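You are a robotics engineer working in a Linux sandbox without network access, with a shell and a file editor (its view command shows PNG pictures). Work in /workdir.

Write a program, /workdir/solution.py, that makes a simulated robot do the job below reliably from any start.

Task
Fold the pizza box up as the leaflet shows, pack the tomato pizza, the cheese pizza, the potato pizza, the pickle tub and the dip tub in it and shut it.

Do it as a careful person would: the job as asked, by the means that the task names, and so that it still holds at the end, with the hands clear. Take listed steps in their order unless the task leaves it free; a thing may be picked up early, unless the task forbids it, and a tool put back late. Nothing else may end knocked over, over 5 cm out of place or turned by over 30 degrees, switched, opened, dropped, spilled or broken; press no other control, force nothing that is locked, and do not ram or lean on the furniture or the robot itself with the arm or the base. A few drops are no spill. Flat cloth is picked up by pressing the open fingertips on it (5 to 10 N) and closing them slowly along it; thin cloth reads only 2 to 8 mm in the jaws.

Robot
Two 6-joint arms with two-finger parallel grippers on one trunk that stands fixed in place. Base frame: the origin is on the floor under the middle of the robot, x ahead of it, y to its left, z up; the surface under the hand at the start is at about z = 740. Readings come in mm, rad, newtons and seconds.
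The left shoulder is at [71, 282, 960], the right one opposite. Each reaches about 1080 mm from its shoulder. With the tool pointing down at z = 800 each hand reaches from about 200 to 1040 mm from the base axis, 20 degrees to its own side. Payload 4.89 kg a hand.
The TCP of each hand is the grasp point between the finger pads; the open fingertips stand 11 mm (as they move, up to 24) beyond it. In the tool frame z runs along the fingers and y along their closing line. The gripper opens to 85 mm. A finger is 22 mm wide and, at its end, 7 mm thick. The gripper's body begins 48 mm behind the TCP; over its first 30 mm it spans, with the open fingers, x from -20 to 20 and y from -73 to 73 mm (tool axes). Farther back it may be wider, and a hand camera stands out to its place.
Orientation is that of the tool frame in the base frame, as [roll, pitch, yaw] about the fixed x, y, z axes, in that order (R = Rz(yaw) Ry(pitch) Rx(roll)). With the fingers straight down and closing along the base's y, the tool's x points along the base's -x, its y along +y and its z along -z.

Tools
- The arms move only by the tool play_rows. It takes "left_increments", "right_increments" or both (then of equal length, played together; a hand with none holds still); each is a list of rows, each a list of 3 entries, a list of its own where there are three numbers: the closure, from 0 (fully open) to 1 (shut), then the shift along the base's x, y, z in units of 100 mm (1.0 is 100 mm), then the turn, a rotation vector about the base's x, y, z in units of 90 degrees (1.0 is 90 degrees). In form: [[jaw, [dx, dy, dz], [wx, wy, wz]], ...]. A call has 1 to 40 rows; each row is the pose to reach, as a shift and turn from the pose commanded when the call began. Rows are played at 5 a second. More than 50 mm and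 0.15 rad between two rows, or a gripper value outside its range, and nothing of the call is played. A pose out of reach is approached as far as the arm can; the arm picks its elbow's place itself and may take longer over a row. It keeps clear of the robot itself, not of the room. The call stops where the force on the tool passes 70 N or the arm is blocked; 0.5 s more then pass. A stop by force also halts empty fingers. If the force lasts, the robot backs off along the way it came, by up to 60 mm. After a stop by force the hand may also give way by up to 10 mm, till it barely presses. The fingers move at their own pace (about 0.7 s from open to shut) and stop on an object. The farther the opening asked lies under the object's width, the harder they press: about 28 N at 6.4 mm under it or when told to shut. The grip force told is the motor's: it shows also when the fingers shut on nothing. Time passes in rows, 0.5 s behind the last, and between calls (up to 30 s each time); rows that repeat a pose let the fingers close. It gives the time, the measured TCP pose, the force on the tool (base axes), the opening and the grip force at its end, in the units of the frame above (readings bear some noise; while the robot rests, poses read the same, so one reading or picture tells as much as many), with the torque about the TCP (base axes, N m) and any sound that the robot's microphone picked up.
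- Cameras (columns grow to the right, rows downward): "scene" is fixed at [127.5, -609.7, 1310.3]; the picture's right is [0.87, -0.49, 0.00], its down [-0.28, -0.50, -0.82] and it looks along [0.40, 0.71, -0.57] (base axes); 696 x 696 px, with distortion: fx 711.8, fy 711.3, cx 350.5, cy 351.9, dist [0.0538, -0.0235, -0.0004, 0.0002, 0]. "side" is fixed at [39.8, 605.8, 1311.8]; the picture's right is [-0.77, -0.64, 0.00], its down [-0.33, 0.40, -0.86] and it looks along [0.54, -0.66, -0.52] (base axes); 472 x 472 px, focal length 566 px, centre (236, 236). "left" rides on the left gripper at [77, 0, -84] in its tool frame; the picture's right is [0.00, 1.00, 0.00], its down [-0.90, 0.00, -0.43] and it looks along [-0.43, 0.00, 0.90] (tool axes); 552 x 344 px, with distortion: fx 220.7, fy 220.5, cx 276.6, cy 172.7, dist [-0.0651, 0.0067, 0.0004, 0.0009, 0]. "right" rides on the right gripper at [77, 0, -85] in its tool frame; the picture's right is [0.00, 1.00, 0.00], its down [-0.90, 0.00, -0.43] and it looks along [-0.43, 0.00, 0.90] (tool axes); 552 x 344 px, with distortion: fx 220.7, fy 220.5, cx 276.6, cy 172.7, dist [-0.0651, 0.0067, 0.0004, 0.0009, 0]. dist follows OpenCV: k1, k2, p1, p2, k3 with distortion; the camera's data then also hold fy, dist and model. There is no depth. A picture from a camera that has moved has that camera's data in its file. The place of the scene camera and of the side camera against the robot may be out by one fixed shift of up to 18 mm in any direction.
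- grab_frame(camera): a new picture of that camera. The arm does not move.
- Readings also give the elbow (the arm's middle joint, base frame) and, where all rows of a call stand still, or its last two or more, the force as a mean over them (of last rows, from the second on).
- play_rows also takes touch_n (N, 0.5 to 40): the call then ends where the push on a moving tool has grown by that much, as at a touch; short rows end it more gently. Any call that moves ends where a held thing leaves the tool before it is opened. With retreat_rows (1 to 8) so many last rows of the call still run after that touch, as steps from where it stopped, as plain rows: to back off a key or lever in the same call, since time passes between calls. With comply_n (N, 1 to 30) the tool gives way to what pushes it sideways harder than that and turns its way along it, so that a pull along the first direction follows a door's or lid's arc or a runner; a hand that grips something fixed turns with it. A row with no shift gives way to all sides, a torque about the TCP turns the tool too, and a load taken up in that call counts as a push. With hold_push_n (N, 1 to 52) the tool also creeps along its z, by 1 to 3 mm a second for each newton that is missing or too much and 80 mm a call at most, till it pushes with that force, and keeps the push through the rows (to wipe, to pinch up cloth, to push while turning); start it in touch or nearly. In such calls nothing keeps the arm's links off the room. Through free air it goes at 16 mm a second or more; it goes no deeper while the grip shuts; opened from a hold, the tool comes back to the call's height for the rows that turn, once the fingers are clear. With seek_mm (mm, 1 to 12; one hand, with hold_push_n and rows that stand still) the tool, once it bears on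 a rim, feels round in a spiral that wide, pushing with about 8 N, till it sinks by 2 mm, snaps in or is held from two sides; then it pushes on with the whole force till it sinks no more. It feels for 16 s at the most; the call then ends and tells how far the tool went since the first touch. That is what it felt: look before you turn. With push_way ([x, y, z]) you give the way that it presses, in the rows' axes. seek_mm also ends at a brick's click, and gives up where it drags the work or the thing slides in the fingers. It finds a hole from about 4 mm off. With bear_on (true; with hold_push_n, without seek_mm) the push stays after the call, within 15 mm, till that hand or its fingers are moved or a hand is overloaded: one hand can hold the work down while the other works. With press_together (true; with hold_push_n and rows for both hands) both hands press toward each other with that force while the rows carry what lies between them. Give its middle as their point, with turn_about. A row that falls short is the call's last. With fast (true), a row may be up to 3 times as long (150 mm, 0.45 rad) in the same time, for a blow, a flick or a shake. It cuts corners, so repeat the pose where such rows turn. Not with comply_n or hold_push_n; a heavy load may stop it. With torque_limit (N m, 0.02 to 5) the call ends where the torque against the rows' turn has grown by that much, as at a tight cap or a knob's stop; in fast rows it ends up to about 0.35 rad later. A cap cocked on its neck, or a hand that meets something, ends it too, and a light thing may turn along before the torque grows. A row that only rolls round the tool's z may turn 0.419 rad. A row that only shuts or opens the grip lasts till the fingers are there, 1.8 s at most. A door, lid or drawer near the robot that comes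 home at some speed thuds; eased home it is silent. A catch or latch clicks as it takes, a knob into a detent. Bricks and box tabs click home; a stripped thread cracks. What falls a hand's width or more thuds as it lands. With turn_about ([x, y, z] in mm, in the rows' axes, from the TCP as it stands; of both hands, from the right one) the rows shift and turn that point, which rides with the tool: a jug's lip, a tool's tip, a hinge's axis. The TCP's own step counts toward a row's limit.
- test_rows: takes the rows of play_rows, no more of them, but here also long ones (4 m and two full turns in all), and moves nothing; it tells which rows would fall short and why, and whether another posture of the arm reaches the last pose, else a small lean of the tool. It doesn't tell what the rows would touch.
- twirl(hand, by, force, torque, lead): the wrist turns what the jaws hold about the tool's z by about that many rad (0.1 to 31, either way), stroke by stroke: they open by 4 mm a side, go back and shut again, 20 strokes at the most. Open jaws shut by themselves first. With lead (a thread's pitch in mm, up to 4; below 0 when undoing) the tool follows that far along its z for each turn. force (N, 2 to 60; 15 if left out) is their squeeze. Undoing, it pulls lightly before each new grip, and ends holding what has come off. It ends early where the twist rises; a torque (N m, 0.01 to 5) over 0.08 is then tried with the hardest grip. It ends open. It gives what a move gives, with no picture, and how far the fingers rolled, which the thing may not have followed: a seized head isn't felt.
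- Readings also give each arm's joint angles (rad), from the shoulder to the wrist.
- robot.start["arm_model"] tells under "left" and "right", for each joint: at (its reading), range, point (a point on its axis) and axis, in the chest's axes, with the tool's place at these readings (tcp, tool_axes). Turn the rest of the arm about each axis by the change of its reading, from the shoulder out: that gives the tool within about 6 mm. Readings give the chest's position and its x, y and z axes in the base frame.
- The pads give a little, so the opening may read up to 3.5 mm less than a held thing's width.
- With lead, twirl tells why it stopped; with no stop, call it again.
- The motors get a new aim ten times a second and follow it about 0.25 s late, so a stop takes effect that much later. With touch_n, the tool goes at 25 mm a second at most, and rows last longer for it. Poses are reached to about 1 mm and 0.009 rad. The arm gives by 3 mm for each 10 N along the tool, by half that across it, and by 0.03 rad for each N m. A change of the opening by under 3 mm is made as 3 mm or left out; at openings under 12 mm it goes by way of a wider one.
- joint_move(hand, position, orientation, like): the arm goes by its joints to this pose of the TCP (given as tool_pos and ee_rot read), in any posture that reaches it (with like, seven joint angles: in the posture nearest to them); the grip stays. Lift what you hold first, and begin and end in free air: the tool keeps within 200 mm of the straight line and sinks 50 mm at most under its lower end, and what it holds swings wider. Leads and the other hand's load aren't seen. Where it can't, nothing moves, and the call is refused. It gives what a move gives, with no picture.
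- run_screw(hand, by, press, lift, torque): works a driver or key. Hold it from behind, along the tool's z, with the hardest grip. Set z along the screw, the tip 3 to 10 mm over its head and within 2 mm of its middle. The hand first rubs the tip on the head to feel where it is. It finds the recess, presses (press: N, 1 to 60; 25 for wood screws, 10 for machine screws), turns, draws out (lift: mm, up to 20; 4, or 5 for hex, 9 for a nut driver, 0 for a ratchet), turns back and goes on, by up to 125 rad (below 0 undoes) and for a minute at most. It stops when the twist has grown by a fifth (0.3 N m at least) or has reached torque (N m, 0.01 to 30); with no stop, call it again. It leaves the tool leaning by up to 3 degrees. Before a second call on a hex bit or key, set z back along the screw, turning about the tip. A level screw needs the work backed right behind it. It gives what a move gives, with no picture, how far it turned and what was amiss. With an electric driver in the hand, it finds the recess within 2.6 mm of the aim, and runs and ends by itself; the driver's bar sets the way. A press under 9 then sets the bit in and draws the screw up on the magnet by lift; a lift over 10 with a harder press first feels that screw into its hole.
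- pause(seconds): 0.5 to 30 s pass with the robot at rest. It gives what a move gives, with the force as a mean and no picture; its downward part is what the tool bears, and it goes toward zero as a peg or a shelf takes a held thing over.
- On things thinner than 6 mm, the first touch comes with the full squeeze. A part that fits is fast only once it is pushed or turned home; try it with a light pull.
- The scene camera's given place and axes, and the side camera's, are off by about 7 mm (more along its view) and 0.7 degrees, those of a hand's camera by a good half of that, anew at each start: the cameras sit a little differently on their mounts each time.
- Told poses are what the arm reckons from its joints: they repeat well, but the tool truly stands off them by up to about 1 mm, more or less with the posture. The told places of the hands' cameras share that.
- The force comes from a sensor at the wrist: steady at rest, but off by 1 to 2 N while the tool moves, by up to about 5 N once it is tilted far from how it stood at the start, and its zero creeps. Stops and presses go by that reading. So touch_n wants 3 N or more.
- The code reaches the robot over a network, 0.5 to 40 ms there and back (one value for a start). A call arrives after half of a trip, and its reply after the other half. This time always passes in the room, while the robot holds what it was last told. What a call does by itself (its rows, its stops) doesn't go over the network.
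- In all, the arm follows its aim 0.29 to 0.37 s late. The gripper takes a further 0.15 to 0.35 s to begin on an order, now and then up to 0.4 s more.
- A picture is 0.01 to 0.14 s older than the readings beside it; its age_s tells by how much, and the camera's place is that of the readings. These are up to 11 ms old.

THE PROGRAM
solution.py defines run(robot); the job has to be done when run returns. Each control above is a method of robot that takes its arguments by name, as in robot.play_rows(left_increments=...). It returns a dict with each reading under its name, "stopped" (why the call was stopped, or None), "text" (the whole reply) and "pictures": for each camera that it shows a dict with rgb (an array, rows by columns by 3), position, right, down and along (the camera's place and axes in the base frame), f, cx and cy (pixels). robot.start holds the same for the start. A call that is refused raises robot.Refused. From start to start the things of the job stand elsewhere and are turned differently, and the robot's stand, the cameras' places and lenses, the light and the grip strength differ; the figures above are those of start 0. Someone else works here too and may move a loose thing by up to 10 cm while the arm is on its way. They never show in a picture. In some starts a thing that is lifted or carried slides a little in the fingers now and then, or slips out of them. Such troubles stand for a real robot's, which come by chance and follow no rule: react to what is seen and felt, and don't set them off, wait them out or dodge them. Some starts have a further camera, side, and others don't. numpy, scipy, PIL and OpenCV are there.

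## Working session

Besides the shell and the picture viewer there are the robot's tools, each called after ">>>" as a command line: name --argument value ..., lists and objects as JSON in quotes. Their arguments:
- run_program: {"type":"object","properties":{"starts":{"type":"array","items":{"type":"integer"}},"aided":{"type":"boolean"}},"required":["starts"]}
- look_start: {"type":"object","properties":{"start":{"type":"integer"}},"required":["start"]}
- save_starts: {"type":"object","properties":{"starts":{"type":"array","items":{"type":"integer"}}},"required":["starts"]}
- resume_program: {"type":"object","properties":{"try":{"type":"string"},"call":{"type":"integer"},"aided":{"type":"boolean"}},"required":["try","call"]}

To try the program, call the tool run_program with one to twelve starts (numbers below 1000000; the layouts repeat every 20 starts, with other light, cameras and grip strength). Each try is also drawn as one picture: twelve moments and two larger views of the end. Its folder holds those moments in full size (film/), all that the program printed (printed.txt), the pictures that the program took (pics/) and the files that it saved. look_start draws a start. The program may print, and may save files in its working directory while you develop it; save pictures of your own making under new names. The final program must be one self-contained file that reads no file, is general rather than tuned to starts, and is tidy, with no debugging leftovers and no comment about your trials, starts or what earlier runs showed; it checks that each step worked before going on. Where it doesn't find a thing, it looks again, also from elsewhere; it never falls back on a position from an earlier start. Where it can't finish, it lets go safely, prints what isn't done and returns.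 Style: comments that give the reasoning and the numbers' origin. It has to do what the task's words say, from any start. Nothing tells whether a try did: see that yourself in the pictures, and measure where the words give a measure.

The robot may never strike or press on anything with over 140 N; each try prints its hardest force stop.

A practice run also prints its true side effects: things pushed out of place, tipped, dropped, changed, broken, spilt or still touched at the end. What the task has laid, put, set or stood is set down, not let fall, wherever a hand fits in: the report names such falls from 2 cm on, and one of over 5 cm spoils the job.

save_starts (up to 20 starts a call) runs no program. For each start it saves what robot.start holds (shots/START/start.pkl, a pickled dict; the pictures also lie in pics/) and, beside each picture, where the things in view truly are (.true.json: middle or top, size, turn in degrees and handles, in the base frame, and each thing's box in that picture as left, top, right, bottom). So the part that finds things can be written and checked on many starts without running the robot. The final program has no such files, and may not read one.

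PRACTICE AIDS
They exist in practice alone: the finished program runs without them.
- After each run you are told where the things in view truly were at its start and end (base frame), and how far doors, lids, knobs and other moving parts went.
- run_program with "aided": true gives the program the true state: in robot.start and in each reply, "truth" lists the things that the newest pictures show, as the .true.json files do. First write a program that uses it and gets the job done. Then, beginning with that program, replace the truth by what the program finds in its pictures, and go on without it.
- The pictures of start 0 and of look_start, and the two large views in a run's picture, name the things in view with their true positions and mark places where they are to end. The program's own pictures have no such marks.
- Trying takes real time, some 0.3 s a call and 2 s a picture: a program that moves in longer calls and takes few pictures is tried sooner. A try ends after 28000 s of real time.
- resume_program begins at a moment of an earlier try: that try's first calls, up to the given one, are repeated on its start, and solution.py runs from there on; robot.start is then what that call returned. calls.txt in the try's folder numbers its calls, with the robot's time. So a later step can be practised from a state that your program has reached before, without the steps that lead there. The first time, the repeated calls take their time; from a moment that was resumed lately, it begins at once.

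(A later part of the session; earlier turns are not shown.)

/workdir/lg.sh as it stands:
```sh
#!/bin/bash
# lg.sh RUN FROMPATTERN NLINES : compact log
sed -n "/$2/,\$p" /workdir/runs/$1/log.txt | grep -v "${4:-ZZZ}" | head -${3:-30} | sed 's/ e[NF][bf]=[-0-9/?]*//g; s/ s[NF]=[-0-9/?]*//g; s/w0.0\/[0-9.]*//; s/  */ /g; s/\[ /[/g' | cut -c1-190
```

```bash
cd /workdir; ./lg.sh 056_start4 "roll_front\|rise" 45 "look\|hold r\|release\|withdraw"
```

```text
102 208 rise l [0.4 -117.9 91.8] F[0.3 -1.3 -0.3] hold [-1.1 2.7 48.8] 
103 209 roll_front l [0. -192.4 59.3] F[0.4 0.3 0. ] hold [-0.8 3. 49.2] 
104 213 rise l [0.1 -95. 72.2] F[-0. -1.7 0. ] hold [-0.9 2.5 49. ] 
105 216 roll_front l [-0.3 -79. 57.1] F[1.2 -2. 3.9] hold [-1.1 2.6 48.8] 
106 219 roll_front l [-0. -51.7 37.8] F[0. 0.7 3.8] hold [-1.1 2.6 48.9] 
107 220 brace r [-1.6 31.5 3.1] F[-3.1 -14.5 48.3] 
108 222 brace r [-1.6 31.6 3. ] F[1.7 -13.8 51.8] 
109 223 tuck_front l [-0.3 -54.3 9.9] F[1.4 2.9 1.6] hold [1.4 -13.8 50.5] 
112 223 true front=89 top=98 inner=57 [0.5 -0.8 -0. ]
113 226 tuck_front l [-0.4 -61.7 17.6] F[0.2 1.8 0.4] hold [-0.8 -0.5 2.2] ! stopped in row 9 (right hand): the force on the tool passed its limit at 70 N (the readings are from after the st
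114 227 let_go r [-1.4 54.1 41.2] F[0.5 -0.1 0.2] 
115 229 let_go r [-1.6 54.7 227.9] F[0.3 0.4 0.1] 
117 233 let_go l [0.2 -55.1 62. ] F[0.1 0.5 -0.8] 
118 234 let_go l [1.1 -55.6 230.3] F[0.3 0.6 -0.7] 
123 246 SEE [573.6 91.6 181.3] err [1.6 -4.4 -0.7] n=179 0.95 front=47/51 top=45/? inner=50/?
124 249 fold_front l [-0.2 -174.8 159.8] F[0.5 0.6 0.3] hold [9.2 5.8 49.7] 
125 255 rise l [0.8 -55.2 48.7] F[-0.8 0. 1. ] hold [8.3 5.2 49.1] 
126 257 roll_front l [0.6 -52.1 41.8] F[0.2 1. 11.1] hold [7.8 4.5 48.9] 
127 258 brace r [0.5 50.1 1.9] F[-0.9 -12.9 49.2] w3.3/11.0 
128 260 tuck_front l [1.3 -54. 9.6] F[0.3 3.7 -0.5] hold [-0.7 -12.5 48.9] 
131 260 true front=87 top=81 inner=69 [0.5 -4.4 0.7]
132 263 tuck_front l [1.5 -74.6 20.7] F[0.9 19.9 -1.2] hold [-0.5 -13.2 48.8] 
133 265 tuck_front l [0.2 -75.3 12.7] F[-0.3 19.5 10.8] hold [-1.1 -13.2 48.2] 
134 266 tuck_front l [0.8 -61.1 74.2] F[0.6 0.3 -0.5] hold [-0.7 -11.2 48.5] 
137 266 true front=90 top=70 inner=107 [0.5 -4.4 0.7]
138 268 brace r [0.6 50.7 1.8] F[-0.6 -1.8 50.2] w3.7/11.3 
139 270 seat_tabs l [0.2 -79.6 58.5] F[0.5 0.7 -0.1] hold [-0.9 -1.9 49. ] 
140 272 seat_tabs l [-0.1 -78.3 52.5] F[5.7 1.2 25.3] hold [-2.2 -2.4 48.1] 
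141 273 seat_tabs l [0.5 -79.3 77.4] F[0.9 0.3 -0.8] hold [-0.7 -1.9 49.2] 
143 277 SEE [573.2 93.9 181.5] err [0.2 -2.1 -0.5] n=144 0.94 front=90/90 top=90/70 inner=90/106
144 280 fold_front l [-0.4 -175.1 159.9] F[0.1 0.7 0. ] hold [-0.4 -1.4 49.4] 
145 282 tuck_front l [-0.1 -48.8 29.4] F[0. 0.4 -0.5] hold [1. 0.7 49.5] 
146 284 brace r [0.4 53.5 1.9] F[-2. -14.3 49.4] w3.7/11.6 
147 285 tuck_front l [-0.5 -55.3 9.3] F[0.4 0.6 -0.2] hold [-2.4 -13.6 48.3] 
150 285 true front=90 top=70 inner=106 [0.1 -1.1 0.5]
151 288 tuck_front l [0.3 -73.7 18.1] F[-0.8 23.8 -9.7] hold [-1.4 -13.4 48.6] 
152 290 tuck_front l [-0.4 -73.9 13. ] F[1.6 21.2 9.7] hold [-2.4 -13.8 48.2] 
153 291 tuck_front l [-0. -62.5 74.7] F[0.4 0.4 -0.9] hold [-1.4 -11.9 48.5] 
156 291 true front=90 top=78 inner=101 [1.1 -1.1 0.5]
157 293 brace r [0.6 54.3 1.7] F[1.5 0.9 50.3] w3.7/11.8 
158 294 seat_tabs l [-0.3 -80.1 57.9] F[-0.1 0.8 0.3] hold [0.8 0.8 49.3] 
159 296 seat_tabs l [-0.5 -79.5 52.1] F[5.9 0.8 25.1] hold [-0.3 -0.1 48.5] heard: click, click
160 297 seat_tabs l [0.3 -80.3 76.5] F[0.5 0.3 -0.3] hold [0.9 0.6 49.5] 
162 301 SEE [573.1 92.9 181.5] err [1.1 -2.1 -0.5] n=144 0.94 front=90/89 top=90/90 inner=90/89
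```

```bash
cd /workdir && ls && wc -l src/*.py dev/*.py
```

```text
__pycache__
build.sh
dev
fresh.sh
lg.sh
pics
resume.sh
runs
shots
solution.py
src
start0
  154 src/a_base.py
  212 src/b_vision.py
   87 src/d_arms.py
  179 src/e_job.py
  294 src/f_tray.py
   88 src/z_debug.py
    6 dev/ana.py
   24 dev/layout.py
   52 dev/lib0.py
   74 dev/lib1.py
    1 dev/r_fresh.py
   22 dev/r_items.py
    2 dev/r_resume.py
    1 dev/r_tray.py
   89 dev/steps1.py
   24 dev/steps2.py
   50 dev/steps3.py
   61 dev/steps4.py
   64 dev/stub.py
   11 dev/stub_patch.py
   32 dev/t_cal.py
   24 dev/t_cal2.py
    9 dev/t_find.py
   28 dev/vis.py
 1588 total
```

```bash
cd /workdir && cat src/a_base.py src/d_arms.py
```

```text
"""Fold a pizza box from its flat blank, pack three pizzas and two tubs, and shut it.

Units are mm, newtons, seconds and degrees.  Most places are given in the box frame: its origin is
on the table under the middle of the base panel, y points to the lid, x to the side wall that is
nearer to the robot, z up.  The hand on the side of the front wall is the "front hand", the other
the "lid hand".  Everything is found with the two hand cameras, which first correct their own
mounting errors on the blank.
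"""
import cv2
import numpy as np
from scipy.optimize import least_squares
from scipy.spatial.transform import Rotation

X, Y, Z = np.eye(3)
HANDS = ("left", "right")
TABLE = 740.0


class Trouble(Exception):
    """A step did not work."""


def sind(a):
    return np.sin(np.radians(a))


def cosd(a):
    return np.cos(np.radians(a))


def unit(v):
    v = np.asarray(v, float)
    return v / np.linalg.norm(v, axis=-1, keepdims=True)


def turn(axis, angle):
    return Rotation.from_rotvec(unit(axis) * np.radians(angle)).as_matrix()


def wrap(angle):
    return (angle + 180) % 360 - 180


# ------------------------------------------------------------------ the blank

CARD = 3.0  # thickness; the creases pivot in its middle
SIDE_HINGE, SIDE_EDGE, EAR_HINGE = 86.4, 136.0, 88.3
FRONT_HINGE, TOP_HINGE, INNER_HINGE, FRONT_EDGE = -91.6, -140.5, -147.4, -194.6
BACK_HINGE, LID_HINGE, FLAP_HINGE, FLAP_EDGE = 91.7, 140.7, 313.5, 354.0
WING_HINGE, WING_EDGE = 82.0, 123.2
NEAR, FAR = 1, -1  # sign of box x


def panel_table():
    """name: (parent, a point of the crease, way out from the crease, outline), all lying flat.

    The outlines were measured in rectified pictures of the blank.
    """
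    def strip(y0, w0, y1, w1):
        return [(-w0, y0), (w0, y0), (w1, y1), (-w1, y1)]

    panels = {
        "base": (None, None, None, strip(FRONT_HINGE, SIDE_HINGE, BACK_HINGE, SIDE_HINGE)),
        "front": ("base", FRONT_HINGE * Y, -Y, strip(FRONT_HINGE, 87.5, TOP_HINGE, 87.5)),
        "top": ("front", TOP_HINGE * Y, -Y, strip(TOP_HINGE, 84.5, INNER_HINGE, 84.5)),
        "inner": ("top", INNER_HINGE * Y, -Y, strip(INNER_HINGE, 84, FRONT_EDGE, 82)),
        "back": ("base", BACK_HINGE * Y, Y, strip(BACK_HINGE, 87.5, LID_HINGE, 87.5)),
        "lid": ("back", LID_HINGE * Y, Y, strip(LID_HINGE, WING_HINGE, FLAP_HINGE, WING_HINGE)),
        "flap": ("lid", FLAP_HINGE * Y, Y, strip(FLAP_HINGE, 77, FLAP_EDGE, 65)),
    }
    for s in (NEAR, FAR):
        def own(points):
            return [(s * x, y) for x, y in points]

        panels["side", s] = ("base", s * SIDE_HINGE * X, s * X, own(
            [(SIDE_HINGE, -EAR_HINGE), (SIDE_EDGE, -EAR_HINGE), (SIDE_EDGE, EAR_HINGE),
             (SIDE_HINGE, EAR_HINGE)]))
        for t, end in ((-1, 149.0), (1, 144.0)):
            panels["ear", s, t] = (("side", s), t * EAR_HINGE * Y, t * Y, own(
                [(90, t * EAR_HINGE), (134, t * EAR_HINGE), (134, t * (end - 19.5)),
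                 (125, t * end), (90, t * end)]))
        panels["wing", s] = ("lid", s * WING_HINGE * X, s * X, own(
            [(WING_HINGE, 147), (91, 150), (99, 155), (107, 163), (114, 172.5), (WING_EDGE, 191),
             (WING_EDGE, 291.5), (WING_HINGE, 307)]))
        panels["tab", s] = ("inner", FRONT_EDGE * Y, -Y, own(
            [(30, FRONT_EDGE), (66, FRONT_EDGE), (65, FRONT_EDGE - 2.6), (31, FRONT_EDGE - 2.6)]))
    return panels


PANELS = panel_table()


def panel_frames(folds):
    """Each panel's rigid move (R, t) from lying flat, for the crease angles in folds."""
    frames = {}
    for name, (parent, point, out, _) in PANELS.items():
        R, t = frames.get(parent, (np.eye(3), np.zeros(3)))
        if folds.get(name):
            Q, pivot = turn(np.cross(out, Z), folds[name]), point + Z * CARD / 2
            R, t = R @ Q, R @ (pivot - Q @ pivot) + t
        frames[name] = R, t
    return frames


def rim_points(outline, spacing=6.0):
    """Points along an outline, kept off its corners, and the outline's direction at each."""
    corners = np.array([(x, y, 0.0) for x, y in outline])
    points, ways = [], []
    for a, b in zip(corners, np.roll(corners, -1, axis=0)):
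        n = int(np.linalg.norm(b - a) / spacing)
        for share in (np.arange(n) + 1) / (n + 1):
            points.append(a + share * (b - a))
            ways.append(unit(b - a))
    return corners, np.array(points), np.array(ways)


RIMS = {name: rim_points(panel[3]) for name, panel in PANELS.items()}


def reach(opening):
    """How far the fingertips stand beyond the TCP: 11 mm open, 24 mm shut."""
    return float(np.interp(opening, [0, 20, 42.5, 65, 85], [23.9, 23.9, 22.3, 17.8, 10.7]))


def tool_axes(along, camera):
    """The tool's axes with the fingers along `along` and the camera on the side `camera`."""
    z = unit(along)
    x = unit(camera - z * np.dot(camera, z))
    return np.c_[x, np.cross(z, x), z]


class Box:
    """The box frame.  The blank is symmetric, so with the lid on the left the frame is mirrored."""

    def __init__(self, x, y, yaw, mirror=None):
        self.place = np.array([x, y, yaw], float)
        self.mirror = cosd(yaw) > 0 if mirror is None else mirror
        self.origin = np.array([x, y, TABLE])
        self.axes = turn(Z, yaw) * [-1 if self.mirror else 1, 1, 1]

    def at(self, place):
        return Box(*place, mirror=self.mirror)

    def world(self, p):
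        return np.asarray(p, float) @ self.axes.T + self.origin

    def local(self, p):
        return (np.asarray(p, float) - self.origin) @ self.axes

    def pose(self, tip, along=-Z, camera=X, opening=0.0, asked=None):
        """(TCP, axes, opening asked) that puts the middle between the fingertips at `tip`."""
        R = tool_axes(self.axes @ along, self.axes @ camera)
        return self.world(tip) - R[:, 2] * reach(opening), R, opening if asked is None else asked


# ------------------------------------------------------------------ moving the arms

SAME = (None, None, None)  # a waypoint that repeats the one before it: 0.2 s of waiting


class Arms:
    """Turns waypoints (TCP, axes, opening; None keeps the last value) into rows."""

    def __init__(self, robot):
        self.robot, self.reply, self.aim, self.clicks = robot, robot.start, {}, 0
        for hand in HANDS:
            opening = self.opening(hand)
            self.aim[hand] = (None, None, 0.0 if opening < 12 else min(opening, 85.0))
            self.sync(hand)

    def measured(self, hand):
        axes = Rotation.from_euler("xyz", self.reply[hand + "_ee_rot"]).as_matrix()
        return np.array(self.reply[hand + "_tool_pos"], float), axes

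    def opening(self, hand):
        return self.reply[hand + "_width"]

    def force(self, hand):
        return np.array(self.reply[hand + "_ft_force"], float)

    def tip(self, hand):
        position, axes = self.measured(hand)
        return position + axes[:, 2] * reach(self.opening(hand))

    def sync(self, hand):
        """Rows count from the pose last commanded; after a stop, that is where the hand is."""
        self.aim[hand] = (*self.measured(hand), self.aim[hand][2])

    def rows(self, paths, step, swing):
        """Poses for each hand, at most `step` mm and `swing` degrees apart."""
        rows = {hand: [self.aim[hand]] for hand in paths}
        for k in range(max(map(len, paths.values()))):
            legs = {}
            for hand, path in paths.items():
                old = rows[hand][-1]
                way = tuple(path[k]) + SAME if k < len(path) else SAME
                p, R, w = (b if a is None else a for a, b in zip(way, old))
                legs[hand] = old, p - old[0], Rotation.from_matrix(R @ old[1].T).as_rotvec(), w - old[2]
            count = int(np.ceil(max(max(np.linalg.norm(dp) / step, np.degrees(np.linalg.norm(dr)) / swing)
                                    for _, dp, dr, _ in legs.values()))) or 1
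            for hand, ((p, R, w), dp, dr, dw) in legs.items():
                rows[hand] += [(p + u * dp, Rotation.from_rotvec(u * dr).as_matrix() @ R, w + u * dw)
                               for u in (np.arange(count) + 1) / count]
        return {hand: poses[1:] for hand, poses in rows.items()}

    def increments(self, rows):
        return {hand + "_increments": [
            [float(np.clip(1 - w / 85, 0, 1)), ((p - self.aim[hand][0]) / 100).tolist(),
             (Rotation.from_matrix(R @ self.aim[hand][1].T).as_rotvec() / (np.pi / 2)).tolist()]
            for p, R, w in poses] for hand, poses in rows.items()}

    def move(self, paths, step=45.0, swing=8.0, **options):
        """Play the paths together.  Returns "touch" or "lost" if that ended them, else None."""
        rows = self.rows(paths, step, swing)
        for first in range(0, len(next(iter(rows.values()))), 40):
            part = {hand: poses[first:first + 40] for hand, poses in rows.items()}
            try:
                self.reply = self.robot.play_rows(**self.increments(part), **options)
            except self.robot.Refused as refusal:
                raise Trouble(f"a move was refused: {refusal}")
            self.aim.update({hand: poses[-1] for hand, poses in part.items()})
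            self.clicks += self.reply["text"].count("click")
            stopped = self.reply["stopped"] or ""
            short = "out of reach" in self.reply["text"]
            if stopped or short or "hold_push_n" in options:
                for hand in paths:
                    self.sync(hand)
            if "as much" in stopped:
                return "touch"
            if "held thing" in stopped:
                return "lost"
            if stopped or short:
                raise Trouble(f"a move stopped: {stopped or 'out of reach'}")
        return None

    def go(self, hand, *path, **options):
        return self.move({hand: path}, **options)

    def pause(self, seconds):
        self.reply = self.robot.pause(seconds=seconds)
```

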